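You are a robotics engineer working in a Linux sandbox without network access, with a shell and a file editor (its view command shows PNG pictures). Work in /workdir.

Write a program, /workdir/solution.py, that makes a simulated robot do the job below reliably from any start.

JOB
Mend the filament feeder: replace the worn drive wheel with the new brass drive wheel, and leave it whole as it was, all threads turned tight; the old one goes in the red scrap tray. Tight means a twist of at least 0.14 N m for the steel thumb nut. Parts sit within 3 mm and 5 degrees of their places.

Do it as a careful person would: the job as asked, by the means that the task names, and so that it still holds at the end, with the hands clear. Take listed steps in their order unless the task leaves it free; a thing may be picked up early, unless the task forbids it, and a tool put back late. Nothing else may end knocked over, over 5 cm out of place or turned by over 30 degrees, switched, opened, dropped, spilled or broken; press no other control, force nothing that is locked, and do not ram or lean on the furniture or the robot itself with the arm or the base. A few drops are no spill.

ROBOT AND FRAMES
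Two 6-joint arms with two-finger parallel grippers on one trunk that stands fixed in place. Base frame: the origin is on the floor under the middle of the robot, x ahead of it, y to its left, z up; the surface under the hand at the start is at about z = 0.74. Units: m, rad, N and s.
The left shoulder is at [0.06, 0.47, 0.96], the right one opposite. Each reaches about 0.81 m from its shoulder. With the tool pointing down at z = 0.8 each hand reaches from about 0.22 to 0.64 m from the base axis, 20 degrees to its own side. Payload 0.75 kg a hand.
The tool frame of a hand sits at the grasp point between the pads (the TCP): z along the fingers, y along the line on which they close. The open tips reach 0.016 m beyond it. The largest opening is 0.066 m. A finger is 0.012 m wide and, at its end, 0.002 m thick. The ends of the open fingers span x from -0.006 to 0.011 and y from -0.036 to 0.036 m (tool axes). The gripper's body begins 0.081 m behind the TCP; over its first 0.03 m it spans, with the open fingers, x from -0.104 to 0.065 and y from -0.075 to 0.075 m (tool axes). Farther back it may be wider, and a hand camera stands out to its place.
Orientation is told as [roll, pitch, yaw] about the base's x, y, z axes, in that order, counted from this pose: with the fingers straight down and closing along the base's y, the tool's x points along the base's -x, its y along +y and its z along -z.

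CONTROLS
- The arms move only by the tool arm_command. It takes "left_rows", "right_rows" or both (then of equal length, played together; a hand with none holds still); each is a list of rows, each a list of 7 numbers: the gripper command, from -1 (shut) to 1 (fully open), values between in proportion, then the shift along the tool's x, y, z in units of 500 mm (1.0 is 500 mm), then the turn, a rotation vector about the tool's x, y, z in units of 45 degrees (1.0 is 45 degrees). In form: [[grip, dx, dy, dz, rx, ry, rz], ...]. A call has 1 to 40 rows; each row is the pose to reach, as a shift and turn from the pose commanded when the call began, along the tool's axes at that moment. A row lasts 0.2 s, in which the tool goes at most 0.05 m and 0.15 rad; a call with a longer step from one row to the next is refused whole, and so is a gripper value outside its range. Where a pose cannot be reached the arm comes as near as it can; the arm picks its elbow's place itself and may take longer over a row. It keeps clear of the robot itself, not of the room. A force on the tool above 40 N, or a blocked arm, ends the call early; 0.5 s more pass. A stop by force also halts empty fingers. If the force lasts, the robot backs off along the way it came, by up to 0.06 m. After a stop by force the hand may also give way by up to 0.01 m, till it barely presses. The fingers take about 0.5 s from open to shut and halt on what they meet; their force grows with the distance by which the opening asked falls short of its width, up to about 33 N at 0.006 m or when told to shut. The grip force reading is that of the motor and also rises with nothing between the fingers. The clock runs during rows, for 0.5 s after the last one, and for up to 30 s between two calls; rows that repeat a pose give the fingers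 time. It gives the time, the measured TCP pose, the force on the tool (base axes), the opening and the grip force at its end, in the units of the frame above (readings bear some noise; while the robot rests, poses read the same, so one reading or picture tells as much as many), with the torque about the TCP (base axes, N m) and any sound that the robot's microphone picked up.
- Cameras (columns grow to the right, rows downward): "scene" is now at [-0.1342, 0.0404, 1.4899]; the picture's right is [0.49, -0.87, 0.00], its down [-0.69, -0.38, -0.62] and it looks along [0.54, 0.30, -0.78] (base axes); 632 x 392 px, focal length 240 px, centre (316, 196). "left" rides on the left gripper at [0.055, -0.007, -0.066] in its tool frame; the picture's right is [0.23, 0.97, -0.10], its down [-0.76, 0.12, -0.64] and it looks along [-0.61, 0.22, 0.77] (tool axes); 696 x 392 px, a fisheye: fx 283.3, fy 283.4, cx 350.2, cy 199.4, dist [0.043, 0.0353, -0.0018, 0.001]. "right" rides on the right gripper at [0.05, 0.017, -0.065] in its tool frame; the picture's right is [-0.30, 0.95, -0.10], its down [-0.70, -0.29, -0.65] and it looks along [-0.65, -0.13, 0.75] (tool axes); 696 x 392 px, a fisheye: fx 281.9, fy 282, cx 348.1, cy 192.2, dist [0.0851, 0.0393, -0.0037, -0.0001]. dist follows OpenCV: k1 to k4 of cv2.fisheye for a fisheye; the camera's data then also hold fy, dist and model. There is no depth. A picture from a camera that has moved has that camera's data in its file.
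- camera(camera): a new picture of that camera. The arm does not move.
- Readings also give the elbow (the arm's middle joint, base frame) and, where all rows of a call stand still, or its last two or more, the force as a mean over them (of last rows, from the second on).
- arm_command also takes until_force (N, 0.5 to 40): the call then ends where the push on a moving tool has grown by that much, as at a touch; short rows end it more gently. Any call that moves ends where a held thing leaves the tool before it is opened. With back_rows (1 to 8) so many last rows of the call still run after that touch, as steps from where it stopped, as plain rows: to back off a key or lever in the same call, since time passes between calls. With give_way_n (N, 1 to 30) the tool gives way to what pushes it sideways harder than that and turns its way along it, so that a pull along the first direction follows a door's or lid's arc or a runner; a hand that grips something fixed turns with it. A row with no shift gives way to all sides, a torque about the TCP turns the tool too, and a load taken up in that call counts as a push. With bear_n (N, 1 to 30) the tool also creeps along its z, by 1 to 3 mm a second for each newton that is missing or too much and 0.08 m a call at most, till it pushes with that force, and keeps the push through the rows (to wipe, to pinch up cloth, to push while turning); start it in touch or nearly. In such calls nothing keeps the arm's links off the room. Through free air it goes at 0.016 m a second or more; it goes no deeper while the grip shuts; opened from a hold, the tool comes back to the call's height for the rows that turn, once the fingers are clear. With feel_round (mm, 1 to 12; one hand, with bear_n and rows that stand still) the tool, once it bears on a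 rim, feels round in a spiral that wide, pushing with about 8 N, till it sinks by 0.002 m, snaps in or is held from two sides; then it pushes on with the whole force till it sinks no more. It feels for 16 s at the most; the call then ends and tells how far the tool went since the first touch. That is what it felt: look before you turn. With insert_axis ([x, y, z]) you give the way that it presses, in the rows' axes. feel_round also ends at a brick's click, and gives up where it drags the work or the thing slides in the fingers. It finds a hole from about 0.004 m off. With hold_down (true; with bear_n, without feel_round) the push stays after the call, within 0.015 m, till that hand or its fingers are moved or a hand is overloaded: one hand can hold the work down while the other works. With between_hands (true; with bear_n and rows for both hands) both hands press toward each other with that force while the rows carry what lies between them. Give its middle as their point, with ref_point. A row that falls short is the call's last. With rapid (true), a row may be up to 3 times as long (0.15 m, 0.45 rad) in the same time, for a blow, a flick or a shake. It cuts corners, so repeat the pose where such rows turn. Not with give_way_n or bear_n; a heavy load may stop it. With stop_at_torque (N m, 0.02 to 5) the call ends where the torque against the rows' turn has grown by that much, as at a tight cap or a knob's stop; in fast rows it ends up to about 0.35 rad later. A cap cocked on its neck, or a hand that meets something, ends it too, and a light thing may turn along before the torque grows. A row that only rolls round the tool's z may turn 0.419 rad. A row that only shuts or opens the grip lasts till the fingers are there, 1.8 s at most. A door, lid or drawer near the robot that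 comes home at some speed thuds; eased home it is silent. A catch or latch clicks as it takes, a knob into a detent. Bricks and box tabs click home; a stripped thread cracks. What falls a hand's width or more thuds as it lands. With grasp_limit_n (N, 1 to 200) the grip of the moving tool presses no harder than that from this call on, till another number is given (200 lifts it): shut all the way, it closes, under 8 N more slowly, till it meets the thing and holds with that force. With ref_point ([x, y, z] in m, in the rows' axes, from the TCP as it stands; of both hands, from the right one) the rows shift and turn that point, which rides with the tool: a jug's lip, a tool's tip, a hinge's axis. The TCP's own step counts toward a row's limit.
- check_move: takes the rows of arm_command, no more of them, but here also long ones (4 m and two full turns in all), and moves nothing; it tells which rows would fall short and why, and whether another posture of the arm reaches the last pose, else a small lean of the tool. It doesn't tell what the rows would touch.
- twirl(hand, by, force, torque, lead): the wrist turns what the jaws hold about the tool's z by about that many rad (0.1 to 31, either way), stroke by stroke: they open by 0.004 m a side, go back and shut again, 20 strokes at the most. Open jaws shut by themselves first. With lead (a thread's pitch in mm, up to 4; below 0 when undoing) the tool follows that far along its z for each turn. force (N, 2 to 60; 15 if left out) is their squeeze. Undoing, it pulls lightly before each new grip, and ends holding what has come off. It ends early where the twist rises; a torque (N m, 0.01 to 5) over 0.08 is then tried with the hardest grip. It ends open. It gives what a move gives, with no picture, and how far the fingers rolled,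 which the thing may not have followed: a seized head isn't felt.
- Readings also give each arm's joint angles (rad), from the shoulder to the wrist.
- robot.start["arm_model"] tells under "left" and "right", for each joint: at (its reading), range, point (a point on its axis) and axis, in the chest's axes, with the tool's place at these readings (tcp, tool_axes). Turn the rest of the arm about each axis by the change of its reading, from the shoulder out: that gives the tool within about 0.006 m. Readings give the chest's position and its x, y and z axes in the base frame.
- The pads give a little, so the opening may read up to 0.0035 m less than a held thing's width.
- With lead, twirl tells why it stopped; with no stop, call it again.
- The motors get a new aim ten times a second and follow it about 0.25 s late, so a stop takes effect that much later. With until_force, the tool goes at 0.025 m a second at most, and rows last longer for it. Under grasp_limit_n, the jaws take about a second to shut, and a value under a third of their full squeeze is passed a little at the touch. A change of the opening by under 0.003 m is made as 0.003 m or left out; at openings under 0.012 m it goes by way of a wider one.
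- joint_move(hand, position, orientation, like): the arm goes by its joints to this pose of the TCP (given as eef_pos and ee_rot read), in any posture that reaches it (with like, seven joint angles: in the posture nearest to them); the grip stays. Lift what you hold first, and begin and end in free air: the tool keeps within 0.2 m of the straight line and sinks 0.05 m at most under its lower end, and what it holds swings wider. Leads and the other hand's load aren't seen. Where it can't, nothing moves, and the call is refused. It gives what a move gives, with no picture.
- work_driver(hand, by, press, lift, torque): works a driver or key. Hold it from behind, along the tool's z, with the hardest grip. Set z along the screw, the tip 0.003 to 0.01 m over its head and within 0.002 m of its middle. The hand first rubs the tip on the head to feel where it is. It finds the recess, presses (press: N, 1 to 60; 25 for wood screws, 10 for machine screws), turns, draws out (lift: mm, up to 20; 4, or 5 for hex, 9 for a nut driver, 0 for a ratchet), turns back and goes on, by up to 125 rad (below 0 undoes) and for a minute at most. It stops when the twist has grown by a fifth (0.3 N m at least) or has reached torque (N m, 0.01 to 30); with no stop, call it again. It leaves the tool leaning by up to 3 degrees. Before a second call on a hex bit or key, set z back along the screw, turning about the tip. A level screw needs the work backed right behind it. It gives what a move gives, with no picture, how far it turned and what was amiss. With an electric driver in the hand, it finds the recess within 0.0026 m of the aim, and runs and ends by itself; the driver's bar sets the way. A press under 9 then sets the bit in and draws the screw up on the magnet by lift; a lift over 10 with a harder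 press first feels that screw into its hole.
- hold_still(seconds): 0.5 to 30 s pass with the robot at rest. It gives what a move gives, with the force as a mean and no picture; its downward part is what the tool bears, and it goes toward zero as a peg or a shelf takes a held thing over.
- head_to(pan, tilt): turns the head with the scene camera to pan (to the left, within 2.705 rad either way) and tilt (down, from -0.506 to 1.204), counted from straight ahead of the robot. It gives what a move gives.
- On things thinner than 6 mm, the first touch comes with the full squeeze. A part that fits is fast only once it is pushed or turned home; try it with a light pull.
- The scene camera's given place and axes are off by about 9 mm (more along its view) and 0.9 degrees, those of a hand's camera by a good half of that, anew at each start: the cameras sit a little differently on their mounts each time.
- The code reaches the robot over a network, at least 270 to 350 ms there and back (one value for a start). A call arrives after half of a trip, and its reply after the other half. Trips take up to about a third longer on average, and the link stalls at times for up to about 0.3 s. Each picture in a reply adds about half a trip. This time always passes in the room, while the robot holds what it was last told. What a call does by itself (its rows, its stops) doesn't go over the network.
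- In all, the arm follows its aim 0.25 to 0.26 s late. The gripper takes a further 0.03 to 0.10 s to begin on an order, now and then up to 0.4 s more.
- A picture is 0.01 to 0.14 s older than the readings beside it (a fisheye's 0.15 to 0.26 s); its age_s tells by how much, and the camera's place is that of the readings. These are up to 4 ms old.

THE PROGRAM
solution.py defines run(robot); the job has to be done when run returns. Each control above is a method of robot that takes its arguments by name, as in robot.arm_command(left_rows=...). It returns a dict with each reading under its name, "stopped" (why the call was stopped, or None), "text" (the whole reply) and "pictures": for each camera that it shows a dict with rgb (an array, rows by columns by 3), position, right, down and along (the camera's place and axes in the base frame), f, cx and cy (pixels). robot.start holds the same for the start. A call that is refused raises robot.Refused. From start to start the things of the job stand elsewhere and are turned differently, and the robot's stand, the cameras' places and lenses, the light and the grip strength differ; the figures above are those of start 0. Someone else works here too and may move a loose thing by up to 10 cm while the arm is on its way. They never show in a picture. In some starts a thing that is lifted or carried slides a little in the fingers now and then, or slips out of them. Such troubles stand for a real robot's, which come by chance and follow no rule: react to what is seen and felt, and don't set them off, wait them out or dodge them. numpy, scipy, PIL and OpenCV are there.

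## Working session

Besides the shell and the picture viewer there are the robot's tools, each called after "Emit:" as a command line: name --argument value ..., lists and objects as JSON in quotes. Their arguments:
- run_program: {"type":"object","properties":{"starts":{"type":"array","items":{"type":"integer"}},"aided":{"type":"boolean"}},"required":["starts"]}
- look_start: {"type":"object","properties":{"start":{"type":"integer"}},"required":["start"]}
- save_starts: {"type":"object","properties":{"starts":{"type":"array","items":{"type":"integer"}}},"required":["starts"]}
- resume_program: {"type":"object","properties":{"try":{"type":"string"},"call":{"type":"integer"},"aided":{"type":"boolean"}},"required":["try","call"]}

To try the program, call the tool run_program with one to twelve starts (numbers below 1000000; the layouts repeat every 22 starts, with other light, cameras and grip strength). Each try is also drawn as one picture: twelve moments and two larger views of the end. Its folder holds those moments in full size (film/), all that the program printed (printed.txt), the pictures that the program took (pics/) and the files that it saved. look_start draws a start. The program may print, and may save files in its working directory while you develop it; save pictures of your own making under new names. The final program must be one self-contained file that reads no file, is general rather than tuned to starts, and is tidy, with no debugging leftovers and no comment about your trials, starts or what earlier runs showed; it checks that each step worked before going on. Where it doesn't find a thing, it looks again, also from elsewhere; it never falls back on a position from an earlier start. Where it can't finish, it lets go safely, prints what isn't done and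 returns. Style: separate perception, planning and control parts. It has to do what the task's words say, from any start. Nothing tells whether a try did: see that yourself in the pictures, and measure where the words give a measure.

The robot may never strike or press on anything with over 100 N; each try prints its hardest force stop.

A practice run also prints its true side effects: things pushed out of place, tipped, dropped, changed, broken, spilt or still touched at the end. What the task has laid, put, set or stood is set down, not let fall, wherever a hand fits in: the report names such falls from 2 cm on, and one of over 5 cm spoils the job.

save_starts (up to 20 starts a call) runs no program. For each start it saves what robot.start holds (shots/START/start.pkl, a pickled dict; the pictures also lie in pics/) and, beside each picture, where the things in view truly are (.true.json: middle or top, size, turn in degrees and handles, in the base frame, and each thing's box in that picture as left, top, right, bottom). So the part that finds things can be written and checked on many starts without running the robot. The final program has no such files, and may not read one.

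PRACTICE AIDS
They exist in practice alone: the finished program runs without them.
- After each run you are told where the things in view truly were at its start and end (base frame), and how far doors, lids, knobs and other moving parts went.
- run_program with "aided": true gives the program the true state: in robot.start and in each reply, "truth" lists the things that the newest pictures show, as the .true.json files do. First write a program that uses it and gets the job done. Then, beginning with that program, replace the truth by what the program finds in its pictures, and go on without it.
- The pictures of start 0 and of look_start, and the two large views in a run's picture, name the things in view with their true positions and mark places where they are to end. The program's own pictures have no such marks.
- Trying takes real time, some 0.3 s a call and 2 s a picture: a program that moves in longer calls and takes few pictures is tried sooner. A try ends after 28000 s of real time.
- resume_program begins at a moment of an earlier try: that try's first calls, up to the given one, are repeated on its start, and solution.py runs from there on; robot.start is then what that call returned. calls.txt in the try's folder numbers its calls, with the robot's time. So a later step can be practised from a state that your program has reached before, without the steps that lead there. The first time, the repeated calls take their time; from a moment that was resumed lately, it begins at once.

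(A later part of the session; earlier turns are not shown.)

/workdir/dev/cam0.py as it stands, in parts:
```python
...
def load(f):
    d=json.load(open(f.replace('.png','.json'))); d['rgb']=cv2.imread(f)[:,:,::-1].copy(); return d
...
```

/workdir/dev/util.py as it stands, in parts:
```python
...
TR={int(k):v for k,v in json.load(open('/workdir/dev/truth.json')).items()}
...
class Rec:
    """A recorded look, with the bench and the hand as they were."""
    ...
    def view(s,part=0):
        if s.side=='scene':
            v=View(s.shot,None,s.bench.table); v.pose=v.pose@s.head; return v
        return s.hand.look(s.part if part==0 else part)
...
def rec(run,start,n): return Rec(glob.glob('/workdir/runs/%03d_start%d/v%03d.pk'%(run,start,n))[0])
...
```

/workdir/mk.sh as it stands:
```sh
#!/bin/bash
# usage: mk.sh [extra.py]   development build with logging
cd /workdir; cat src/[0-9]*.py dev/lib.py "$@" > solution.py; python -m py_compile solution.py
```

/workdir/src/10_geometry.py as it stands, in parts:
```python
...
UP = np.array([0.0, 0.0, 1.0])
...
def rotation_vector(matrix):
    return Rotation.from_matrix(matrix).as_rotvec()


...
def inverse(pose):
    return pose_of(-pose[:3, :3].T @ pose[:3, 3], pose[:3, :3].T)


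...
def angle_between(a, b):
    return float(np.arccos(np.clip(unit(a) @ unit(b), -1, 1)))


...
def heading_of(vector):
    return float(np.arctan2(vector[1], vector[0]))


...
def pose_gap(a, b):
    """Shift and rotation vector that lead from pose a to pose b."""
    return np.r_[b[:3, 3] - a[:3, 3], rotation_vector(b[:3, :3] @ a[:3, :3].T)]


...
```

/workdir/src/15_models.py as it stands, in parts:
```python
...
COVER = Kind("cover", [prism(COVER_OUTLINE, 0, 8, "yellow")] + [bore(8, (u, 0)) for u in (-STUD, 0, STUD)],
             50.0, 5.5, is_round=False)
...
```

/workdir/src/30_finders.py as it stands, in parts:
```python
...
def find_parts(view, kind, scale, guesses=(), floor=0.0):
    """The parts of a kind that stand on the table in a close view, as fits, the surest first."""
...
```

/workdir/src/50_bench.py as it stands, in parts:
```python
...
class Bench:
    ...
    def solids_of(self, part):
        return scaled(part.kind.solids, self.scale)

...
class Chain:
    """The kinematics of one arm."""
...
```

```bash
cd /workdir && cat dev/lib.py dev/util.py dev/all.py dev/ctx.sh dev/e15.py dev/e16.py; ls runs | tail -30
```

```text
import pickle
_LOG=open('log.txt','w')
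np.set_printoptions(suppress=True,linewidth=200,precision=2)
def log(*a):
    print(*a,file=_LOG); _LOG.flush()
def readings(r): return {k:v for k,v in r.items() if k not in('pictures','text','arm_model')}
CALLS=[0]; _N=[0]; _T={}
class Counted:
    def __init__(s,robot):
        s._r=robot; _note(robot.start)
    def __getattr__(s,n):
        a=getattr(s._r,n)
        if n in('start','Refused'): return a
        def f(**kw):
            r=a(**kw); CALLS[0]+=1; return r
        return f
def _note(r):
    for t in r.get('truth') or []:
        if t['name']=='feeder cover' and 'W' not in _T:
            k=t['size'][0]/.118; _T['W']=pose_of(1000*np.array(t['centre'])-[0,0,97*k],rotation([0,0,np.radians(t['yaw'])])); log('TRUE feeder',_T['W'][:3,3],t['yaw'],'k %.3f'%k)
_TF=open('trace.pks','wb')
def traced(arm,aims):
    r=arm._reply; h=arm.hand
    pickle.dump(dict(hand=h,call=CALLS[0],aims=np.array(aims),joints=arm.joints,raw=r[h+'_joint angles'],pos=r[h+'_eef_pos'],rot=r[h+'_ee_rot'],force=arm.force,torque=arm.torque,gap=arm.gap,t=r['time'],stopped=arm.stopped,known=arm.aim_known,sag=arm.sag.copy(),play=arm.play.copy(),tag=_T.get('tag')),_TF); _TF.flush()
def took(arm,reply):
    arm._reply=reply
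    _T['t']=reply.get('time',0)
    if reply.get('stopped'): log('  STOPPED',reply['stopped'],'call',CALLS[0])
    for l in reply.get('text','').splitlines():
        if l.startswith('heard') or 'out of reach' in l: log('  TEXT',l[:200],'call',CALLS[0])
def looked(who,reply,without):
    _note(reply)
    side=getattr(who,'side','scene'); b=who.bench
    d=dict(reply['pictures'][side]); d['rgb']=cv2.imencode('.png',np.asarray(d['rgb']))[1].tobytes()
    rec=dict(shot=d,side=side,truth=reply.get('truth'),call=CALLS[0],without=b.parts.index(without) if without in b.parts else None,
        parts=[(p.place,p.pose,p.rise) for p in b.parts],site=b.site and (b.site.pose,b.site.scale),tray=b.tray and (b.tray.pose,b.tray.size),
        leaflet=b.leaflet and (b.leaflet[0][0].corners,b.leaflet[1]),W=_T.get('W'))
    if side!='scene': rec.update(tool=who.arm.pose,mount=who.mount.pose,gap=who.arm.gap,joints=who.arm.joints,held=b.parts.index(who.held) if who.held else None,hold=who.hold)
    else: rec.update(head=who.head_error)
    pickle.dump(rec,open('v%03d.pk'%_N[0],'wb'))
    s=''
    if without in b.parts and 'W' in _T and b.site:
        for t in reply.get('truth') or []:
            if without.kind.name.split()[0] in t['name'] and without.kind.name.split()[-1] in t['name']:
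                s+=' true %s tilt %s'%(transform(b.site.pose,transform(inverse(_T['W']),1000*np.array(t['centre']))).round(),t['tilt'])
    log('  look',_N[0],side,'call',CALLS[0],'t %.0f'%_T.get('t',0),s); _N[0]+=1
import json,pickle,glob,sys,os
from scipy.optimize import least_squares
np.set_printoptions(suppress=True,linewidth=200,precision=2)
def loadshot(f):
    d=json.load(open(f.replace('.png','.json'))); d['rgb']=cv2.imread(f)[:,:,::-1].copy(); return d
def readpose(r,h): return pose_of(1000*np.array(r[h+'_eef_pos']),Rotation.from_euler('xyz',r[h+'_ee_rot']).as_matrix()@np.diag([-1.,1,-1]))
def overlay(pic,bodies,sc=3,crop=None,gamma=0.8,flip=True):
    im=np.clip(pic.rgb,0,255)[:,:,::-1]; im=(255*(im/255)**gamma).astype(np.uint8)
    im=cv2.resize(im,None,fx=sc,fy=sc,interpolation=cv2.INTER_CUBIC)
    for b in bodies:
        if not any(s.traced for s in b.solids): continue
        o=Outline(pic,b,[x for x in bodies if x is not b],3.0)
        if not len(o): continue
        o.search(4); f,w=o.matches(np.zeros(len(o)),1.5)
        for p,ok in zip(o.pixels,(np.abs(f)<1.2)&(w>.1)):
            cv2.circle(im,tuple(int(round(v*16)) for v in (p+.5)*sc-.5),16,(0,255,0) if ok else (255,0,255),-1,cv2.LINE_AA,4)
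    if flip: im=im[::-1,::-1]
    if crop is not None: im=im[int(crop[1]*sc):int(crop[3]*sc),int(crop[0]*sc):int(crop[2]*sc)]
    return np.ascontiguousarray(im)
def sheet(ims,cols,out='/tmp/m.png',labels=None):
    H=max(i.shape[0] for i in ims);W=max(i.shape[1] for i in ims)
    ims=[cv2.copyMakeBorder(i,0,H-i.shape[0],0,W-i.shape[1],cv2.BORDER_CONSTANT) for i in ims]
    if labels:
        for i,l in zip(ims,labels): cv2.putText(i,str(l),(4,14),0,.5,(0,255,255),1)
    while len(ims)%cols: ims.append(np.zeros_like(ims[0]))
    cv2.imwrite(out,np.vstack([np.hstack(ims[i:i+cols]) for i in range(0,len(ims),cols)]))
def src_points(solids,source):
    out=np.zeros((len(source),3))
    for k in np.unique(source[:,0]).astype(int):
        m=source[:,0]==k; c=solids[k].corners; a=c[source[m,1].astype(int)]; b=c[source[m,2].astype(int)]
        out[m]=a+source[m,3:4]*(b-a)
    return out
def loadviews(f):
    out=[]
    with open(f,'rb') as h:
        while True:
            try: d=pickle.load(h)
            except Exception: break
            d['shot']['rgb']=cv2.imdecode(np.frombuffer(d['shot']['rgb'],np.uint8),1); out.append(d)
    return out
def at(S,u,z): return [Solid(*np.split(s.corners+(u,0,z),2),s.material,s.traced) for s in S]
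def full(): return FRAME+at(COVER.solids[:1],0,93)+at(KNOB.solids,0,102)+[cylinder(17.3,(76,86),'white',traced=False),cylinder(9,(54,93),'worn',traced=False)]+at(NUT.solids,48,101.3)+at(NUT.solids,-48,101.3)
TR={int(k):v for k,v in json.load(open('/workdir/dev/truth.json')).items()}
def sno(f): return int(f.split('_start')[1].split('/')[0])
CALLS=[0]
def log(*a):
    if VERBOSE: print(*a)
VERBOSE=True
def took(*a): pass
def looked(*a): pass
class Rec:
    """A recorded look, with the bench and the hand as they were."""
    def __init__(s,f):
        d=pickle.load(open(f,'rb')); s.__dict__.update(d); s.f=f
        s.shot['rgb']=cv2.imdecode(np.frombuffer(s.shot['rgb'],np.uint8),1)
        b=s.bench=Bench()
        for p,v in zip(b.parts,s.parts): p.place,p.pose,p.rise=v
        if s.site: b.site=Site(s.site[0]); b.site.scale=s.site[1]
        if s.tray: b.tray=Tray(*s.tray)
        if s.leaflet: b.leaflet=([Solid(*np.split(s.leaflet[0],2),'paper',False)],s.leaflet[1])
        s.part=None if s.without is None else b.parts[s.without]
        if s.side!='scene':
            h=s.hand=Hand.__new__(Hand); h.bench=b; h.side=s.side; h.held=None if s.held is None else b.parts[s.held]; h.hold=s.hold
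            h.arm=type('A',(),dict(pose=s.tool,gap=s.gap,joints=s.joints))(); h.mount=type('M',(),dict(pose=s.mount))()
            h.robot=type('R',(),dict(camera=staticmethod(lambda camera:{'pictures':{s.side:s.shot}})))()
    def view(s,part=0):
        if s.side=='scene':
            v=View(s.shot,None,s.bench.table); v.pose=v.pose@s.head; return v
        return s.hand.look(s.part if part==0 else part)
    def true(s,part):
        w=part.kind.name.split()
        return [(transform(s.bench.site.pose,transform(inverse(s.W),1000*np.array(t['centre']))),t['tilt']) for t in s.truth or [] if w[0] in t['name'] and w[-1] in t['name']]
def rec(run,start,n): return Rec(glob.glob('/workdir/runs/%03d_start%d/v%03d.pk'%(run,start,n))[0])
def zoom(view,solids,pose,half=60,sc=3,marks=True):
    c=view.pixels_of(transform(pose,solids[0].middle)); c=np.clip(view.size-1-c,half,view.size-half-1)
    bodies=[view.body(solids,pose)]+[Body([Solid(*np.split(x.corners,2),x.material,False) for x in b.solids],b.pose) for b in view.screens]
    return overlay(view,bodies if marks else [],sc,np.r_[c-half,c+half].astype(int))
def traced(*a): pass
def trace(run,start):
    out=[]
    with open('/workdir/runs/%03d_start%d/trace.pks'%(run,start),'rb') as h:
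        while True:
            try: out.append(pickle.load(h))
            except Exception: return out
def xy(series,xr,yr,size=(330,240)):
    im=np.full((size[1],size[0],3),40,np.uint8)
    def P(x,y): return int((x-xr[0])/(xr[1]-xr[0])*size[0]),int((yr[1]-y)/(yr[1]-yr[0])*size[1])
    for g in range(-100,101,10):
        cv2.line(im,P(g,yr[0]),P(g,yr[1]),(70,70,70) if g else (130,130,130)); cv2.line(im,P(xr[0],g),P(xr[1],g),(70,70,70) if g else (130,130,130))
    for (x,y),c in zip(series,[(0,0,255),(0,255,0),(255,160,0),(255,255,255)]):
        for i in range(len(x)):
            cv2.circle(im,P(x[i],y[i]),2,c,-1)
            if i: cv2.line(im,P(x[i-1],y[i-1]),P(x[i],y[i]),c)
    return im
import glob as _g
for _f in sorted(_g.glob('/workdir/src/[0-9]*.py'))+['/workdir/dev/util.py']: exec(compile(open(_f).read(),_f,'exec'))
#!/bin/bash
# ctx.sh run start pattern before after [max]
grep -v "settle\|stroke\|  feeder\|STOPPED\|  jump" /workdir/runs/$(printf %03d $1)_start$2/log.txt | grep -m${6:-9} -B$4 -A$5 "$3" | sed 's/stopped in row/row/; s/; the commanded pose is now the measured one//; s/array//g; s/(left hand): //' | tr -s ' ' | cut -c1-170
def run(robot):
    A=Arm(robot,'left'); B=Arm(robot,'right'); rng=np.random.default_rng(1)
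    B.jump(B.joints_for(pose_of(B.shoulder+(240,70,-30),TOOL_DOWN)))
    amp=np.array([12,28,22,8,8,12])/1000; mid=np.array([0,-15,-11,0,0,0])/1000
    for R in (500,580,598):
        d=np.sqrt(R**2-150**2); q0=A.joints_for(pose_of(A.shoulder+d*direction(-.85)-50*UP,tool_axes(-.85))); A.jump(q0)
        def cmd(tag,q,n=1):
            _T['tag']=(R,tag,q); A.send([A.chain.forward(q)[0]]*n)
        for s in np.r_[np.arange(0,12),np.arange(12,-12,-1),np.arange(-12,13)]/12: cmd('tri',q0+mid+amp*s)
        for i in range(3): cmd('hold',q0+mid+amp,3)
        for i in range(30): cmd('rand',q0+mid+amp*rng.uniform(-1,1,6))
def run(robot):
    A=Arm(robot,'left'); B=Arm(robot,'right'); rng=np.random.default_rng(1)
    B.jump(B.joints_for(pose_of(B.shoulder+(240,70,-30),TOOL_DOWN)))
    amp=np.array([12,28,22,8,8,12])/1000; A.sag[:]=0
    d=np.sqrt(598**2-150**2); q0=A.joints_for(pose_of(A.shoulder+d*direction(-.85)-40*UP,tool_axes(-.85))); A.jump(q0)
    def show(tag,L): log(tag,'dt %.1f'%((L[-1][1]-L[0][1])/(len(L)-1)),*['\n   q%d '%(k+1)+' '.join('%3.0f'%(1e3*e[k]) for e,t in L) for k in (1,2,4)])
    def err(q): return np.array(A._reply['left_joint angles'])[A.chain.used]-q,A._reply['time']
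    W=np.r_[np.arange(0,12),np.arange(12,-12,-1)]/12
    L=[]
    for s in W: A.jump(q0+amp*s); L.append(err(q0+amp*s))
    show('jump',L); A.jump(q0); L=[]
    for i in range(12): A.send(rolls(A.aim,(-1)**i*1.6)); L.append(err(q0))
    show('roll',L); A.jump(q0); L=[]
    for i in range(12): A.grip([20,40][i%2]); L.append(err(q0))
    show('grip',L); A.jump(q0); L=[]
    for s in W: A.send([A.chain.forward(q0+amp*s)[0]]*5); L.append(err(q0+amp*s))
    show('rows5',L); A.jump(q0); L=[]
    for i in range(8): q=q0.copy(); q[5]=2.7*(-1)**i; A.jump(q); L.append(err(q))
    show('jumproll',L); log(A._reply['text'][:300]); A.jump(q0); L=[]
    for i in range(6):
        try: A.take(robot.twirl(hand='left',by=(-1)**i*2.)); L.append(err(q0))
        except Exception as e: log(e); return
    show('twirl',L)
016_start18
016_start2
016_start3
016_start5
016_start6
016_start7
016_start9
017_start223
018_start10
018_start13
018_start17
018_start2
019_start0
020_start0
021_start1
021_start10
021_start11
021_start12
021_start2
021_start3
021_start4
021_start5
021_start6
021_start7
021_start8
021_start9
022_start10
022_start12
022_start3
023_start12
```

View /workdir/start0/pics/000_scene.png

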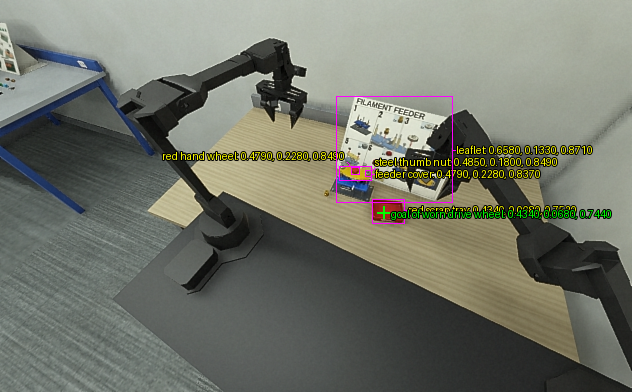

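```bash
cd /workdir && ls runs/021_start9 | head -20; ls runs/021_start9/film; cat runs/021_start9/log.txt | grep -v "settle\|  feeder\|  jump" | cut -c1-170 | sed -n 1,140p
```

```text
calls.txt
film
film.png
log.txt
pics
printed.txt
solution.py
v000.pk
v001.pk
v002.pk
v003.pk
v004.pk
v005.pk
v006.pk
v007.pk
v008.pk
v009.pk
v010.pk
v011.pk
v012.pk
00_0s.png
01_21s.png
02_59s.png
03_83s.png
04_123s.png
05_153s.png
06_224s.png
07_285s.png
08_405s.png
09_511s.png
10_674s.png
11_721s.png
TRUE feeder [516.    94.   734.58] -89.0 k 0.932
  look 0 left call 3 t 3 
  look 1 left call 5 t 5 
  look 2 right call 8 t 10 
  look 3 right call 10 t 12 
STEP survey [] call 10
  look 4 scene call 12 t 12 
  look 5 left call 14 t 20 
  view [(0.96, 223), (0.09, 24), (0.91, 214), (0.07, 19)]
  site left k 0.937 [ 512.8   93.4  733.2 -160.6] b [  4.  -1.  -0.  14.   1. -37.] M [-3.7 -4.6 -9.6 -0.1 -1.6  1.4] res [-0.1 -0.1  0.  -1.3 -5.4 -0.2] sup 0.96
  look 6 left call 16 t 24 
  view [(0.97, 353), (0.97, 354)]
  site left k 0.933 [ 515.8   93.3  733.2 -156.5] b [  0.   2.  -1.  37. -14. -11.] M [-3.8 -4.6 -9.6  0.1 -0.6  0.8] res [ 0.  -0.   0.  -0.1  0.1 -0.4] sup 0.97
  look 7 left call 18 t 30 
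  view [(0.76, 318), (0.76, 315)]
  site left k 0.930 [ 515.7   93.9  734.  -156.3] b [  0.   2.   0.  37. -11. -10.] M [-3.5 -5.  -9.7 -4.4 -0.9  1. ] res [ 0.4 -0.7  0.1 -0.7 -0.2  0.1] sup 0.76
  look 8 left call 21 t 42 
  view [(0.78, 298), (0.78, 298)]
  site left k 0.929 [ 515.8   93.6  734.4 -156.2] b [ -0.   2.  -0.  39. -12.  -8.] M [-3.8 -5.1 -9.6 -5.3  0.8  2.3] res [-0.3 -0.3  0.1 -0.7  1.   0.1] sup 0.78
  look 9 left call 23 t 47 
  view [(0.95, 269), (0.95, 269)]
  site left k 0.931 [ 515.9   93.6  734.  -156.4] b [  0.   3.  -3.  38. -10. -11.] M [-3.8 -5.1 -9.7 -4.4  0.8  2.3] res [-0.1  0.2 -0.1  1.   0.2  0.6] sup 0.95
  look 10 left call 25 t 54 
  view [(0.94, 237), (0.94, 237)]
  site left k 0.931 [ 515.6   93.9  733.8 -155.7] b [  0.   3.   7.  40. -20.  -4.] M [-3.9 -5.1 -9.7 -4.3  1.3  2.5] res [ 0.3 -0.2 -0.8  0.4  0.9 -0.3] sup 0.94
STEP search ['brass drive wheel'] call 25
  look 11 scene call 27 t 59 
  look 12 left call 30 t 65  true [430. 181. 743.] tilt 0
    cand brass drive wheel [430.8 181.8 733.8] sup 1.00 n 31 col 1.00
STEP lay_aside ['red hand wheel'] call 30
  look 13 left call 33 t 72  true [516.  94. 835.] tilt 0
  on seat red hand wheel [0.04 0.2  0.25] sup 0.94 n 44 col 0.99 lean 0.05 roll 0.07
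  gripped red hand wheel gap 24.5 [-0.09 -0.45 -0.22]
  pull 7 -0.2 [ 0.  -0.3 -8.3] gap 24.5
  pull 12 -0.1 [  0.9  -0.7 -13.7] gap 24.5
  TEXT heard: pop call 39
  pull 17 11.3 [-1.1  0.3 -2.6] gap 24.5
  look 14 left call 42 t 89  true [365. 180. 774.] tilt 1
  hold [array([-0.5,  0.2, -0.2, -1.9, -5.5,  0.1]), array([ -0.8,   0.2,   0.2,  -8.3, -42.8,  -1. ])] ['0.75/33', '0.77/33']
  down [0.78 0.08 0.97] [-2.8  2.2  6.8]
STEP lay_aside ['thumb nut'] call 47
  look 15 left call 50 t 105  true [515. 139. 834.] tilt 0 true [516.  49. 835.] tilt 0
  on seat thumb nut [-0.1  -0.15 -0.05] sup 0.88 n 35 col 0.79 lean 0.00 roll -0.14
  straddle lean 0.000 roll 2.69
  stroke [-0.82  0.09  5.98] [ 3.2 -1.5  0.8]
  stroke [-0.94 -0.33  6.23] [-6.5  3.9 -1.1]
  stroke [-0.57  0.08  6.34] [ 0.8 -0.7 -0.1]
  stroke [0.33 0.92 6.86] [ 4.1 -3.4  0.8]
  stroke [-0.27  0.17  5.86] [-0.6  0.2 -0.4]
  stroke [-0.68 -0.14  4.94] [ 1.7 -2.7 -0.2]
  stroke [-0.62 -0.75  5.33] [ 0.   0.4 -0.2]
  stroke [-0.36  0.47  5.29] [-1.9  0.8 -0.1]
  look 16 left call 67 t 188  true [515. 139. 839.] tilt 0 true [516.  49. 835.] tilt 0
  on seat thumb nut [-0.02 -0.12  4.83] sup 0.89 n 39 col 0.77 lean 0.00 roll -0.13
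  gripped thumb nut gap 18.2 [-0.36 -0.19  0.91]
  pull 7 -0.1 [ 4.  -2.3 -3.5] gap 18.2
  pull 12 0.6 [ -0.9   1.1 -14. ] gap 18.2
  look 17 left call 77 t 202  true [515. 139. 839.] tilt 0 true [516.  49. 835.] tilt 0
  on seat thumb nut [-0.14 -0.12  4.97] sup 0.93 n 40 col 0.77 lean 0.00 roll -0.13
  straddle lean 0.000 roll 2.69
  stroke [0.2  0.11 4.44] [ 6.2 -5.  -0.8]
  stroke [-0.27  0.96  6.39] [-0.6  0.5 -1.2]
  look 18 left call 90 t 243  true [515. 139. 839.] tilt 0 true [516.  49. 835.] tilt 0
  on seat thumb nut [0.03 0.03 4.91] sup 0.86 n 37 col 0.80 lean 0.00 roll -0.14
  gripped thumb nut gap 18.5 [-0.53  0.05 -0.08]
  pull 7 5.1 [-1.4  0.2 -2.8] gap 18.5
  look 19 left call 99 t 264  true [413. 118. 775.] tilt 0 true [516.  49. 835.] tilt 0
  hold [array([ 0.4,  0. ,  0.1,  0.1, 11.7, -0. ]), array([ 1.1,  0. , -0.2,  1.9, 65.5, -0.9])] ['0.93/38', '1.00/39']
  down [ 0.03 -0.52  0.02] [-4.9  5.3  4.7]
STEP lay_aside ['thumb nut'] call 104
  look 20 left call 107 t 282  true [413. 118. 740.] tilt 0 true [516.  49. 835.] tilt 0
  on seat thumb nut [-0.04  0.11  0.82] sup 0.83 n 39 col 0.71 lean 0.22 roll 0.01
  straddle lean 0.140 roll 2.69
  stroke [-0.14  0.97  4.67] [ 3.3 -1.8 -0.3]
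  stroke [ 0.29 -0.01  5.09] [ 2.  -0.3 -1. ]
  stroke [0.51 1.09 7.68] [-2.6  3.1 -0.4]
  stroke [0.72 1.34 6.78] [ 3.2 -4.6 -0.6]
  stroke [ 0.07 -0.29  5.74] [-4.   5.2 -1.3]
  stroke [0.36 0.72 6.36] [ 1.7 -2.8 -0.9]
  TEXT heard: thud call 124
  stroke [ 0.73 -0.82  5.61] [-5.2  3.9 -1.5]
  stroke [0.61 0.9  4.9 ] [ 3.8 -4.1 -0.6]
  look 21 left call 129 t 374  true [413. 118. 740.] tilt 0 true [568. -61. 740.] tilt 180
  on seat thumb nut [0.08 0.1  7.6 ] sup 0.16 n 7 col 0.33 lean 0.22 roll 0.01
MISHAP the fingers did not get down beside the thumb nut call 133
STEP lay_aside ['thumb nut'] call 136
  look 22 left call 139 t 390  true [413. 118. 740.] tilt 0 true [568. -61. 740.] tilt 180
  on seat thumb nut [0.07 0.03 3.88] sup 0.25 n 12 col 0.35 lean 0.22 roll 0.01
  straddle lean 0.140 roll 2.70
  stroke [ 2.12  2.64 12.08] [ 2.1 -2.9  0.5]
  stroke [1.66 2.37 9.33] [ 5.9 -5.7  0.6]
  stroke [ 2.3   2.67 10.88] [ 6.2 -5.9  0.4]
  stroke [ 2.11  2.81 13.36] [-1.6  1.  -0.1]
  stroke [ 2.1   2.4  15.33] [-7.8  7.1 -0.9]
  stroke [ 1.61  1.71 12.05] [-4.2  4.5 -0.3]
  stroke [1.39 2.38 9.19] [-2.9  2.8 -0.6]
  stroke [1.37 3.1  9.07] [ 6.3 -6.1  0.7]
  look 23 left call 160 t 480  true [413. 118. 740.] tilt 0 true [568. -61. 740.] tilt 180
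  on seat thumb nut [-0.07 -0.06  1.68] sup 0.15 n 7 col 0.34 lean 0.22 roll 0.01
  gripped thumb nut gap 2.8 [-0.25 -0.16 -0.25]
MISHAP the fingers did not close on the thumb nut call 165
STEP lay_aside ['thumb nut'] call 168
  look 24 left call 171 t 497  true [413. 118. 740.] tilt 0 true [568. -61. 740.] tilt 180
  on seat thumb nut [ 0.03 -0.01  5.52] sup 0.18 n 8 col 0.33 lean 0.22 roll 0.01
  straddle lean 0.140 roll 2.69
  stroke [ 0.46  2.12 12.33] [-6.4  6.7 -0.5]
  stroke [ 1.6   2.85 12.45] [ 3.5 -3.   1.3]
  stroke [1.19 2.67 9.68] [ 5.  -4.5  0.5]
  stroke [-0.38  2.83  8.25] [ 5.8 -5.6  0.8]
  STOPPED stopped in row 4 (left hand): the held thing left the tool; the commanded pose is now the measured one call 183
MISHAP undoing a nut was stopped (stopped in row 4 (left hand): the held thing left the tool; the commanded pose is now the measured one) call 183
STEP lay_aside ['thumb nut'] call 186
  look 25 left call 190 t 558  true [413. 118. 740.] tilt 0 true [568. -61. 740.] tilt 180
  on seat thumb nut [ 0.06 -0.03  4.5 ] sup 0.17 n 8 col 0.34 lean 0.22 roll 0.02
  straddle lean 0.140 roll 2.70
  STOPPED stopped in row 4 (left hand): the held thing left the tool; the commanded pose is now the measured one call 200
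MISHAP undoing a nut was stopped (stopped in row 4 (left hand): the held thing left the tool; the commanded pose is now the measured one) call 200
STEP lay_aside ['thumb nut'] call 203
  look 26 left call 207 t 592  true [413. 118. 740.] tilt 0 true [568. -61. 740.] tilt 180
  on seat thumb nut [0.09 0.16 6.12] sup 0.20 n 9 col 0.33 lean 0.22 roll 0.01
  straddle lean 0.140 roll 2.69
  STOPPED stopped in row 4 (left hand): the held thing left the tool; the commanded pose is now the measured one call 217
MISHAP undoing a nut was stopped (stopped in row 4 (left hand): the held thing left the tool; the commanded pose is now the measured one) call 217
STEP lay_aside ['thumb nut'] call 220
  look 27 left call 224 t 627  true [413. 118. 740.] tilt 0 true [568. -61. 740.] tilt 180
  on seat thumb nut [-0.05 -0.05  4.7 ] sup 0.17 n 8 col 0.33 lean 0.22 roll 0.01
  straddle lean 0.140 roll 2.69
  stroke [ 0.19  1.42 10.4 ] [-7.   6.   0.4]
  stroke [-0.42  1.31  6.46] [-2.7  3.7 -1.2]
  stroke [0.48 0.6  6.07] [-0.1  0.3 -0.3]
  stroke [1.11 0.98 9.23] [-6.9  4.8 -0.3]
  stroke [0.25 1.67 9.85] [-7.3  7.1  0.7]
  stroke [ 1.4   2.12 10.73] [-0.6 -0.1  0.1]
  stroke [ 0.8   2.08 11.59] [-7.7  8.6  0.2]
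  stroke [ 0.26  1.86 12.68] [-3.2  4.   0. ]
  look 28 left call 245 t 716  true [413. 118. 740.] tilt 0 true [568. -61. 740.] tilt 180
  on seat thumb nut [ 0.03 -0.06  4.12] sup 0.31 n 15 col 0.36 lean 0.22 roll 0.01
  gripped thumb nut gap 0.0 [-0.35  0.51  0.71]
MISHAP the fingers did not close on the thumb nut call 247
```

```bash
cd /workdir && dev/ctx.sh 21 6 "install \['cover" 0 12 3 | head -70; cat runs/021_start6/printed.txt | head -20; grep -h "gripped cover" runs/021_start*/log.txt runs/020_start0/log.txt; grep -c "left the tool" runs/021_start*/log.txt
```

```text
STEP install ['cover'] call 267
 look 42 left call 270 t 657 true [524. 280. 736.] tilt 0
 cand cover [525.5 279.4 732.9] sup 0.90 n 157 col 1.00
 cand cover [525.5 279.4 732.9] sup 0.90 n 157 col 1.00
 gripped cover gap 46.0 [ 0.08 0.02 -0.16]
 TEXT heard: thud call 275
MISHAP a move was stopped (row 6 the held thing left the tool) call 275
STEP install ['cover'] call 278
 look 43 left call 282 t 678 true [528. 279. 736.] tilt 0
 cand cover [529.8 277.7 733. ] sup 0.89 n 84 col 1.00
 cand cover [529.9 277.7 732.9] sup 0.88 n 83 col 1.00
 look 44 left call 285 t 682 true [528. 279. 736.] tilt 0
 cand cover [529.3 278.7 732.7] sup 0.91 n 159 col 1.00
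 cand cover [529.3 278.7 732.7] sup 0.92 n 160 col 1.00
 gripped cover gap 46.0 [ 0.67 -0.67 -0.51]
 TEXT heard: thud call 293
MISHAP a move was stopped (row 6 the held thing left the tool) call 293
STEP install ['cover'] call 296
 look 45 left call 300 t 708 true [530. 278. 736.] tilt 0
 cand cover [532.2 276.8 732.7] sup 0.88 n 84 col 1.00
 cand cover [532.2 276.8 732.7] sup 0.86 n 82 col 1.00
 look 46 left call 303 t 713 true [530. 278. 736.] tilt 0
 cand cover [531.2 277.9 732.8] sup 0.92 n 156 col 1.00
 cand cover [531.2 277.9 732.8] sup 0.94 n 159 col 1.00
 gripped cover gap 46.0 [ 0.64 -0.38 0.47]
MISHAP a move was stopped (row 5 the held thing left the tool) call 310
STEP install ['cover'] call 313
 look 47 left call 317 t 736 true [538. 282. 736.] tilt 0
 cand cover [538. 276.2 733. ] sup 0.19 n 18 col 0.81
 cand cover [540.1 281.1 732.9] sup 0.90 n 84 col 1.00
Mishap: a move was stopped (stopped in row 6 (left hand): the held thing left the tool; the commanded pose is now the measured one).
Mishap: a move was stopped (stopped in row 6 (left hand): the held thing left the tool; the commanded pose is now the measured one).
Mishap: a move was stopped (stopped in row 5 (left hand): the held thing left the tool; the commanded pose is now the measured one).
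Mishap: a move was stopped (stopped in row 20 (left hand): the held thing left the tool; the commanded pose is now the measured one).
  gripped cover gap 47.4 [ 0.59 -0.1   0.39]
  gripped cover gap 48.0 [-0.1   0.57  0.01]
  gripped cover gap 48.0 [ 0.28 -0.19  0.53]
  gripped cover gap 48.0 [-0.21 -0.3  -0.68]
  gripped cover gap 48.0 [-0.02  0.35  0.56]
  gripped cover gap 48.9 [ 0.19  0.61 -0.1 ]
  gripped cover gap 48.9 [0.   0.01 0.37]
  gripped cover gap 48.9 [-0.4  -0.65 -0.  ]
  gripped cover gap 48.9 [-0.1  -0.42 -0.77]
  gripped cover gap 46.0 [ 0.23 -0.1  -1.44]
  gripped cover gap 46.0 [ 0.08  0.02 -0.16]
  gripped cover gap 46.0 [ 0.67 -0.67 -0.51]
  gripped cover gap 46.0 [ 0.64 -0.38  0.47]
  gripped cover gap 46.0 [ 0.34 -0.14  0.23]
  gripped cover gap 46.0 [-0.17 -0.25  0.83]
  gripped cover gap 47.3 [-0.27  0.1  -0.45]
  gripped cover gap 47.3 [0.91 0.15 0.65]
  gripped cover gap 49.1 [-0.23  0.66 -1.4 ]
  gripped cover gap 49.1 [-0.52 -0.2  -0.18]
runs/021_start1/log.txt:2
runs/021_start10/log.txt:8
runs/021_start11/log.txt:6
runs/021_start12/log.txt:7
runs/021_start2/log.txt:0
runs/021_start3/log.txt:4
runs/021_start4/log.txt:0
runs/021_start5/log.txt:0
runs/021_start6/log.txt:8
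runs/021_start7/log.txt:4
runs/021_start8/log.txt:0
runs/021_start9/log.txt:6
```

```bash
cd /workdir && dev/ctx.sh 21 1 "STEP scrap" 0 22 1 | head -50; dev/ctx.sh 21 8 "MISHAP" 5 12 1; python - <<'E'
exec(open('dev/all.py').read())
import pickle
s=pickle.load(open('shots/0/start.pkl','rb'))
c=Chain(s,'left'); print(c.limits,c.wrist,c.span,c.points,c.axes)
print(TR[0])
E
```

```text
STEP scrap ['worn drive wheel'] call 154
 look 25 left call 157 t 408 true [502. 143. 797.] tilt 0
 on seat worn drive wheel [0.17 0.2 0.92] sup 0.92 n 22 col 0.91 lean 0.01 roll 0.83
 gripped worn drive wheel gap 12.3 [0.34 0.24 0.67]
 pull 7 5.6 [ 3.1 -1.7 -3.7] gap 12.3
MISHAP a move was stopped (row 17 the held thing left the tool) call 166
STEP scrap ['worn drive wheel'] call 169
 look 26 left call 173 t 442 true [383. -20. 743.] tilt 99
 cand worn drive wheel [388.2 -3.1 735.3] sup 0.22 n 5 col 0.16
 cand worn drive wheel [379.8 -20.2 735.3] sup 0.52 n 11 col 0.37
 look 27 scene call 175 t 447 
 look 28 left call 178 t 454 true [383. -20. 743.] tilt 99
 cand worn drive wheel [393.4 -2.2 735.3] sup 0.09 n 3 col 0.00
 cand worn drive wheel [376.4 -24.1 735.3] sup 0.26 n 8 col 0.49
 look 29 left call 181 t 462 true [383. -20. 743.] tilt 99
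 cand worn drive wheel [396.3 5.3 735.3] sup 0.00 n 0 col 0.00
 cand worn drive wheel [535.4 89.3 735.3] sup 0.33 n 7 col 0.97
 look 30 left call 184 t 470 true [383. -20. 743.] tilt 99
 cand worn drive wheel [395.1 0.7 735.3] sup 0.07 n 2 col 0.00
 cand worn drive wheel [376.5 -21.6 735.3] sup 0.46 n 13 col 0.56
 cand worn drive wheel [538.1 110.1 735.3] sup 0.00 n 0 col 0.76
 look 31 left call 187 t 477 true [383. -20. 743.] tilt 99
 cand worn drive wheel [393.9 15.5 735.3] sup 0.09 n 3 col 0.14
STEP install ['thumb nut'] call 240
 look 38 left call 243 t 592 true [414. 329. 752.] tilt 0 true [333. 281. 752.] tilt 0
 cand thumb nut [412.9 327.9 746. ] sup 0.81 n 44 col 0.93
 cand thumb nut [412.9 327.9 746. ] sup 0.80 n 43 col 0.93
 gripped thumb nut gap 0.0 [0.36 0.23 0.42]
MISHAP the fingers did not close on the thumb nut call 247
STEP install ['thumb nut'] call 250
 look 39 left call 253 t 611 true [329. 334. 752.] tilt 0 true [333. 281. 752.] tilt 0
 cand thumb nut [412.9 327.9 746. ] sup 0.00 n 0 col 0.00
MISHAP the thumb nut is no longer where it stood call 253
STEP install ['thumb nut'] call 256
 look 40 left call 259 t 622 true [329. 334. 752.] tilt 0 true [333. 281. 752.] tilt 0
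 cand thumb nut [412.9 327.9 746. ] sup 0.00 n 0 col 0.00
 look 41 scene call 261 t 626 
 look 42 left call 264 t 630 true [329. 334. 752.] tilt 0 true [333. 281. 752.] tilt 0
 cand thumb nut [412.9 327.9 746. ] sup 0.00 n 0 col 0.00
 cand thumb nut [328.7 332.8 746. ] sup 0.89 n 32 col 0.95
 look 43 left call 267 t 634 true [329. 334. 752.] tilt 0 true [333. 281. 752.] tilt 0
[[-3.05  3.05]
 [-1.82  1.22]
 [ 0.03  3.11]
 [-3.05  3.05]
 [-1.83  2.2 ]
 [-3.05  3.05]] [  -0.09    0.02 -199.74] 605.9348527383336 [[  60.   469.9  911.8]
 [  60.   469.9  959.9]
 [  84.5  468.3 1264.8]
 [ 283.9  455.3 1255.7]
 [ 383.6  448.8 1251.1]
 [ 381.4  449.1 1146.4]] [[ 0.    0.   -1.  ]
 [ 0.07  1.    0.  ]
 [ 0.07  1.    0.  ]
 [-1.    0.06  0.05]
 [ 0.07  1.    0.  ]
 [ 0.02 -0.    1.  ]]
{'brass drive wheel': {'name': 'brass drive wheel', 'centre': [0.405, 0.305, 0.751], 'size': [0.018, 0.018, 0.022], 'yaw': -143.0, 'tilt': 0, 'foot_top_z': [0.74, 0.762], 'box': [261, 69, 278, 87]}, 'white gear': {'name': 'white gear', 'centre': [0.479, 0.228, 0.824], 'size': [0.035, 0.035, 0.016], 'yaw': -83.0, 'tilt': 0, 'foot_top_z': [0.816, 0.832]}, 'feeder cover': {'name': 'feeder cover', 'centre': [0.479, 0.228, 0.837], 'size': [0.118, 0.05, 0.008], 'yaw': -83.0, 'tilt': 0, 'foot_top_z': [0.833, 0.841], 'box': [209, 140, 229, 167]}, 'steel thumb nut': {'name': 'steel thumb nut', 'centre': [0.485, 0.18, 0.849], 'size': [0.021, 0.021, 0.014], 'yaw': 144.0, 'tilt': 0, 'foot_top_z': [0.842, 0.856]}, 'red hand wheel': {'name': 'red hand wheel', 'centre': [0.479, 0.228, 0.849], 'size': [0.028, 0.028, 0.014], 'yaw': -83.0, 'tilt': 0, 'foot_top_z': [0.842, 0.856]}, 'worn drive wheel': {'name': 'worn drive wheel', 'centre': [0.479, 0.228, 0.805], 'size': [0.018, 0.018, 0.022], 'yaw': -83.0, 'tilt': 0,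 'foot_top_z': [0.794, 0.816]}, 'scrap': {'name': 'scrap', 'top': [0.434, 0.068, 0.744], 'size': [0.105, 0.078], 'yaw': -68.0}, 'red scrap tray': {'name': 'red scrap tray', 'centre': [0.434, 0.068, 0.752], 'size': [0.111, 0.084, 0.025], 'yaw': -68.0, 'tilt': 0, 'foot_top_z': [0.74, 0.765], 'box': [53, 19, 158, 108]}, 'leaflet': {'name': 'leaflet', 'centre': [0.658, 0.134, 0.871], 'size': [0.415, 0.19, 0.262], 'yaw': -88.0, 'tilt': 0, 'foot_top_z': [0.74, 1.002], 'box': [-23, 163, 278, 381]}}
```

```bash
cd /workdir && grep -h "STEP\|  hold\|gripped\|down \|seated" runs/021_start6/log.txt | sed 's/array//g' | tr -s ' ' | cut -c1-150 | sed -n 1,90p
```

```text
STEP survey [] call 10
STEP search ['brass drive wheel'] call 25
STEP lay_aside ['red hand wheel'] call 33
 gripped red hand wheel gap 24.4 [-0.43 0.19 0.15]
 hold [([ -0.2, -0.1, -0.2, -1.3, -11.9, -0. ]), ([ -0.6, -0.1, 0.1, -5.5, -57.5, 1.7])] ['0.69/41', '0.74/45']
 down [ 1.73 -1.48 -0.61] [0.2 0.4 5.8]
STEP lay_aside ['thumb nut'] call 53
 gripped thumb nut gap 18.2 [-0.46 0.18 0.45]
 hold [([-0.1, -0.5, 0.2, 0.8, 17.9, 0.5]), ([ 1.4, -0.5, -0.9, 3.1, 75.6, -1.4])] ['0.82/45', '0.85/46']
 down [ 2.17 -0.44 -0.31] [0.2 0.9 3.5]
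STEP lay_aside ['thumb nut'] call 89
 gripped thumb nut gap 18.2 [0.86 0.03 2.38]
 hold [([ 0.2, -0.3, 0. , 0.2, 16.3, -0.3]), ([ 1.7, -0.5, -1.4, -5.3, 78.2, 0.9])] ['0.80/43', '0.87/48']
 down [ 0.58 -0.67 -0.17] [-2.5 2.2 4.5]
STEP lay_aside ['cover'] call 128
 gripped cover gap 46.0 [ 0.23 -0.1 -1.44]
 hold [([-0. , -0.2, 0.1, -0.8, -0.6, 1.4]), ([-0. , -0.2, 0.1, -1.6, -0.7, 1.5])] ['0.89/196', '0.89/195']
 down [ 1.96 -0.43 -0.59] [-6.5 2.8 3.5]
STEP lay_aside ['white gear'] call 145
 gripped white gear gap 30.6 [ 0.92 -0.41 0.74]
 hold [([-0.3, -0.4, 0.1, 5.7, 4.8, 0.3]), ([-0.3, -0.4, 0.2, 8.9, 5.6, 0.6])] ['0.88/77', '0.85/76']
 down [ 0.54 -0.4 -0.36] [-1.7 1.3 6.7]
STEP scrap ['worn drive wheel'] call 162
 gripped worn drive wheel gap 12.0 [0.6 1.15 2.64]
 hold [([-1.1, 0.2, -0.3, 1.3, 20.5, -0.2]), ([-1.4, 0.4, 0.8, 3.8, 53.9, -0.5])] ['0.90/43', '0.91/42']
 down [ 0.79 -1.05 0.83] [-3.8 6.2 1.7]
 gripped worn drive wheel gap 12.0 [-0.3 -1. -1.61]
 hold [([ 0.7, -0.2, 0.2, -1.5, 9.4, -0.2]), ([-0.1, -0.5, 2.5, -3.7, 49.8, 1.1])] ['0.72/36', '1.00/42']
 down [ 0.34 0.29 -3. ] [ 1. -0.1 2.3]
STEP install ['brass drive wheel'] call 203
 gripped brass drive wheel gap 11.7 [-0.28 0.06 1.51]
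 hold [([-0.1, -0.3, 0.3, -1.3, 5.7, 0.5]), ([-1.1, 0.2, 2.6, 2.4, 51.1, 1.3])] ['0.75/39', '0.90/43']
 down [-0.45 1.28 -1.97] [ 0.3 -0.6 2.1]
 gripped brass drive wheel gap 11.7 [ 0.52 -0.4 0.48]
 hold [([-1.5, -0.4, 0.2, 2.8, -3.2, -0. ]), ([-2. , -0. , 1.7, 13. , 45. , -0. ])] ['0.84/41', '0.87/41']
 seated [ 0.21 0.44 -0.85] [ 2.4 -1.9 8. ]
STEP install ['white gear'] call 243
 gripped white gear gap 30.6 [ 0.5 -0.78 0.28]
 hold [([-0.2, -0.5, 0.5, 9.5, 11.5, 0.2]), ([-0.5, -0.4, 0.8, 15.6, 12.1, -2.2])] ['0.86/74', '0.85/74']
 seated [0.04 0.82 0.43] [ 3. -3.1 8.1]
STEP install ['cover'] call 267
 gripped cover gap 46.0 [ 0.08 0.02 -0.16]
STEP install ['cover'] call 278
 gripped cover gap 46.0 [ 0.67 -0.67 -0.51]
STEP install ['cover'] call 296
 gripped cover gap 46.0 [ 0.64 -0.38 0.47]
STEP install ['cover'] call 313
 gripped cover gap 46.0 [ 0.34 -0.14 0.23]
STEP install ['cover'] call 330
 gripped cover gap 46.0 [-0.17 -0.25 0.83]
 hold [([ 0.6, -0.3, -0.5, 2.7, 1.9, -3.7]), ([ 0.6, -0.3, -0.6, 5.1, 2.2, -4.1])] ['0.89/189', '0.89/189']
 seated [-0.39 0.81 -0.39] [-6.1 3.8 2.8]
STEP install ['thumb nut'] call 365
 gripped thumb nut gap 18.2 [0.29 0.38 0.85]
 hold [([ 0.1, -0.2, 0.1, 0.2, 24.2, -0.4]), ([ 1.1, -0.4, -0.5, 0.7, 81.8, -0.9])] ['0.82/45', '0.85/45']
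 seated [ 0.35 -0.17 4.7 ] [-6. 3.9 5. ]
STEP install ['thumb nut'] call 441
 gripped thumb nut gap 18.2 [ 0.32 -0.69 0.5 ]
 hold [([ 0.6, -0.3, 0. , 0.9, 20.4, -0.5]), ([ 1.6, -0.5, -1. , 2.9, 68.5, -1.1])] ['0.77/43', '0.80/44']
 seated [-0.2 0.25 4.32] [-11.2 10.9 4.7]
STEP install ['red hand wheel'] call 527
 gripped red hand wheel gap 24.6 [ 2.02 -1.71 0.1 ]
 hold [([-0.5, -0. , 0.3, -3.6, -0.6, 0.3]), ([ -1.1, -0. , 0.9, -6.9, -52.9, -0.3])] ['0.75/46', '0.74/46']
 hold [([-0. , 0. , 0. , -3.1, 0.8, 0.2]), ([ -0.5, 0.1, 0.4, -6. , -34.6, -0.2])] ['0.75/46', '0.74/46']
 hold [([-0.1, -0. , 0.1, -2.3, -3.6, 0.4]), ([ -0.7, -0. , 0.6, -5.1, -75.2, 0.5])] ['0.75/47', '0.76/48']
 seated [ 0.26 -0.01 1.63] [-6.9 6.1 2.9]
```

```bash
cd /workdir && sed -n 268,280p runs/021_start6/calls.txt | cut -c1-300; ls runs/021_start6/film; python - <<'E'
exec(open('dev/all.py').read())
for n in range(40,53):
    r=rec(21,6,n)
    for t in r.truth or []:
        if 'cover' in t['name']: print(n,r.call,t['centre'],t['yaw'],t['tilt'],t['foot_top_z'], r.tool[:3,3], angle_between(r.tool[:3,2],-UP).__round__(3), np.degrees(heading_of(r.tool[:3,0])).round(1))
print(r.bench.site.pose, r.W)
E
```

```text
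268 652.2 s arm_command
269 657.1 s arm_command
270 657.4 s camera
271 660.4 s arm_command
272 662.1 s arm_command
273 663.6 s arm_command
274 665.9 s arm_command
275 668.6 s arm_command
276 669.7 s arm_command
277 671.0 s arm_command
278 672.6 s arm_command
279 674.4 s arm_command
280 675.4 s joint_move
00_0s.png
01_41s.png
02_87s.png
03_129s.png
04_205s.png
05_289s.png
06_460s.png
07_642s.png
08_770s.png
09_909s.png
10_1120s.png
11_1257s.png
40 254 [0.522, 0.276, 0.736] -15.0 0 [0.733, 0.74] [496.64  96.24 860.17] 0.018 109.9
41 267 [0.522, 0.276, 0.736] -15.0 0 [0.733, 0.74] [498.88  98.75 874.28] 0.003 110.2
42 270 [0.522, 0.276, 0.736] -15.0 0 [0.733, 0.74] [527.7  280.5  782.36] 0.001 165.1
43 282 [0.526, 0.275, 0.736] -15.0 0 [0.733, 0.74] [492.85 284.9  925.49] 0.003 156.0
44 285 [0.526, 0.275, 0.736] -15.0 0 [0.733, 0.74] [532.77 276.2  782.47] 0.004 164.8
45 300 [0.528, 0.274, 0.736] -19.0 0 [0.733, 0.74] [497.33 282.03 926.74] 0.002 155.7
46 303 [0.528, 0.274, 0.736] -19.0 0 [0.733, 0.74] [533.64 277.87 785.99] 0.006 160.2
47 317 [0.536, 0.278, 0.736] -30.0 0 [0.733, 0.74] [496.73 292.17 924.61] 0.004 157.0
48 320 [0.536, 0.278, 0.736] -30.0 0 [0.733, 0.74] [543.81 277.83 782.21] 0.001 148.9Traceback (most recent call last):
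  File "<stdin>", line 5, in <module>
AttributeError: 'Rec' object has no attribute 'tool'
```

```bash
cd /workdir && python - <<'E'
exec(open('dev/all.py').read())
import glob
for run,s in [(20,0),(21,2),(21,4),(21,6),(21,8),(21,12)]:
  for f in sorted(glob.glob('runs/%03d_start%d/v*.pk'%(run,s))):
    d=pickle.load(open(f,'rb'))
    if d['without']!=3 or d['side']=='scene': continue
    r=Rec(f); p=r.part; v=r.view(); S=r.bench.solids_of(p)
    if p.place in('table','lost'):
        VERBOSE=False
        fs=find_parts(v,COVER,r.bench.scale,[p.pose])
        if not fs: continue
        fit=v.fit(S,fs[0].placed,5.,0.05,6)
        print(s,f[-7:],'table',pose_gap(fs[0].placed,fit.placed)*[1,1,1,1e3,1e3,1e3],'%.2f'%fit.support, fit.count)
    elif p.place=='hand':
        fit=v.fit(S,r.tool@r.hold,5.,0.05,10); h=inverse(r.tool)@fit.placed
        print(s,f[-7:],'hand bottom z %.1f'%h[2,3],'assumed %.1f'%r.hold[2,3],(rotation_vector(h[:3,:3]@r.hold[:3,:3].T)*1e3).round(),'%.2f'%fit.support)
E
```

```text
0 v022.pk hand bottom z 16.4 assumed 16.1 [-2.  6. -2.] 0.88
0 v034.pk table [ 0.07 -0.02  0.13 -5.09  5.89  0.59] 0.90 138
0 v035.pk hand bottom z 17.5 assumed 17.3 [ 3.  1. -1.] 0.90
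2 v027.pk hand bottom z 16.8 assumed 16.8 [-5.  2. -1.] 0.90
2 v042.pk table [ 0.05 -0.04  0.06 -0.06  5.    0.36] 0.95 130
2 v043.pk hand bottom z 18.4 assumed 18.0 [ 5.  3. -0.] 0.91
4 v022.pk hand bottom z 17.2 assumed 17.4 [-7. -0. -4.] 0.96
4 v041.pk table [-0.03 -0.01  0.11  0.38  2.2   0.52] 0.97 140
4 v042.pk hand bottom z 18.0 assumed 17.9 [6. 3. 0.] 0.94
6 v023.pk hand bottom z 16.0 assumed 16.0 [-2. -1.  2.] 0.89
6 v042.pk table [ 0.02  0.05 -0.14 15.51 -5.98 -1.18] 0.90 158
6 v043.pk table [ 0.04 -0.07  0.88 -0.83 32.83  0.41] 0.84 79
6 v044.pk table [ 0.08  0.08 -0.23 23.06 -7.88 -1.9 ] 0.91 159
6 v045.pk table [ 0.03  0.04 -0.11 16.5  12.4   1.3 ] 0.86 81
6 v046.pk table [ 0.04  0.06 -0.15 19.17 -7.71 -1.23] 0.92 157
6 v047.pk table [ 0.96 -0.13 -1.38 -1.19  4.15 -7.54] 0.85 79
6 v048.pk table [  0.07   0.05  -0.24  15.58 -12.45  -1.79] 0.88 153
6 v051.pk table [-0.06 -0.03  0.09  8.33  0.83  3.83] 0.86 83
6 v052.pk table [-0.09  0.11 -0.35 15.28 22.82 -2.8 ] 0.95 166
6 v053.pk hand bottom z 17.6 assumed 18.2 [ 6.  3. -4.] 0.89
8 v022.pk hand bottom z 17.4 assumed 17.0 [-4.  3. -0.] 0.89
8 v035.pk table [ 0.12 -0.03  0.02  6.28  5.35  0.64] 0.92 127
8 v036.pk hand bottom z 18.2 assumed 18.1 [-1.  5. -7.] 0.89
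12 v025.pk hand bottom z 18.2 assumed 17.5 [-22.  -5.   4.] 0.95
12 v047.pk table [  0.06   0.07  -0.22  15.07 -19.88  -1.31] 0.98 168
12 v048.pk hand bottom z 17.5 assumed 18.0 [15. -1. -2.] 0.93
```

```bash
cd /workdir && cat > dev/e17.py <<'E'
def run(robot):
    def show(r,tag):
        c=robot.camera(camera='left')
        t=[t for t in c['truth'] if 'cover' in t['name']]
        print(tag,r['time'],np.array(r['left_eef_pos'])*1000,r['left_finger_gap'],r['left_gripper_force'],r['left_ft_force'],r['stopped'],[l for l in r['text'].splitlines() if l.startswith('heard')],t and (t[0]['centre'],t[0]['tilt']))
    show(robot.start,'start')
    for dz in (8,3,3,3,3,3,3,3,3):
        r=robot.arm_command(left_rows=[[-1,0,0,-dz/500,0,0,0]]); show(r,dz)
        if r['left_finger_gap']<0.04: break
    for i in range(2): show(robot.hold_still(seconds=8),'still')
E
./mk.sh dev/e17.py
```

```text
(no output)
```

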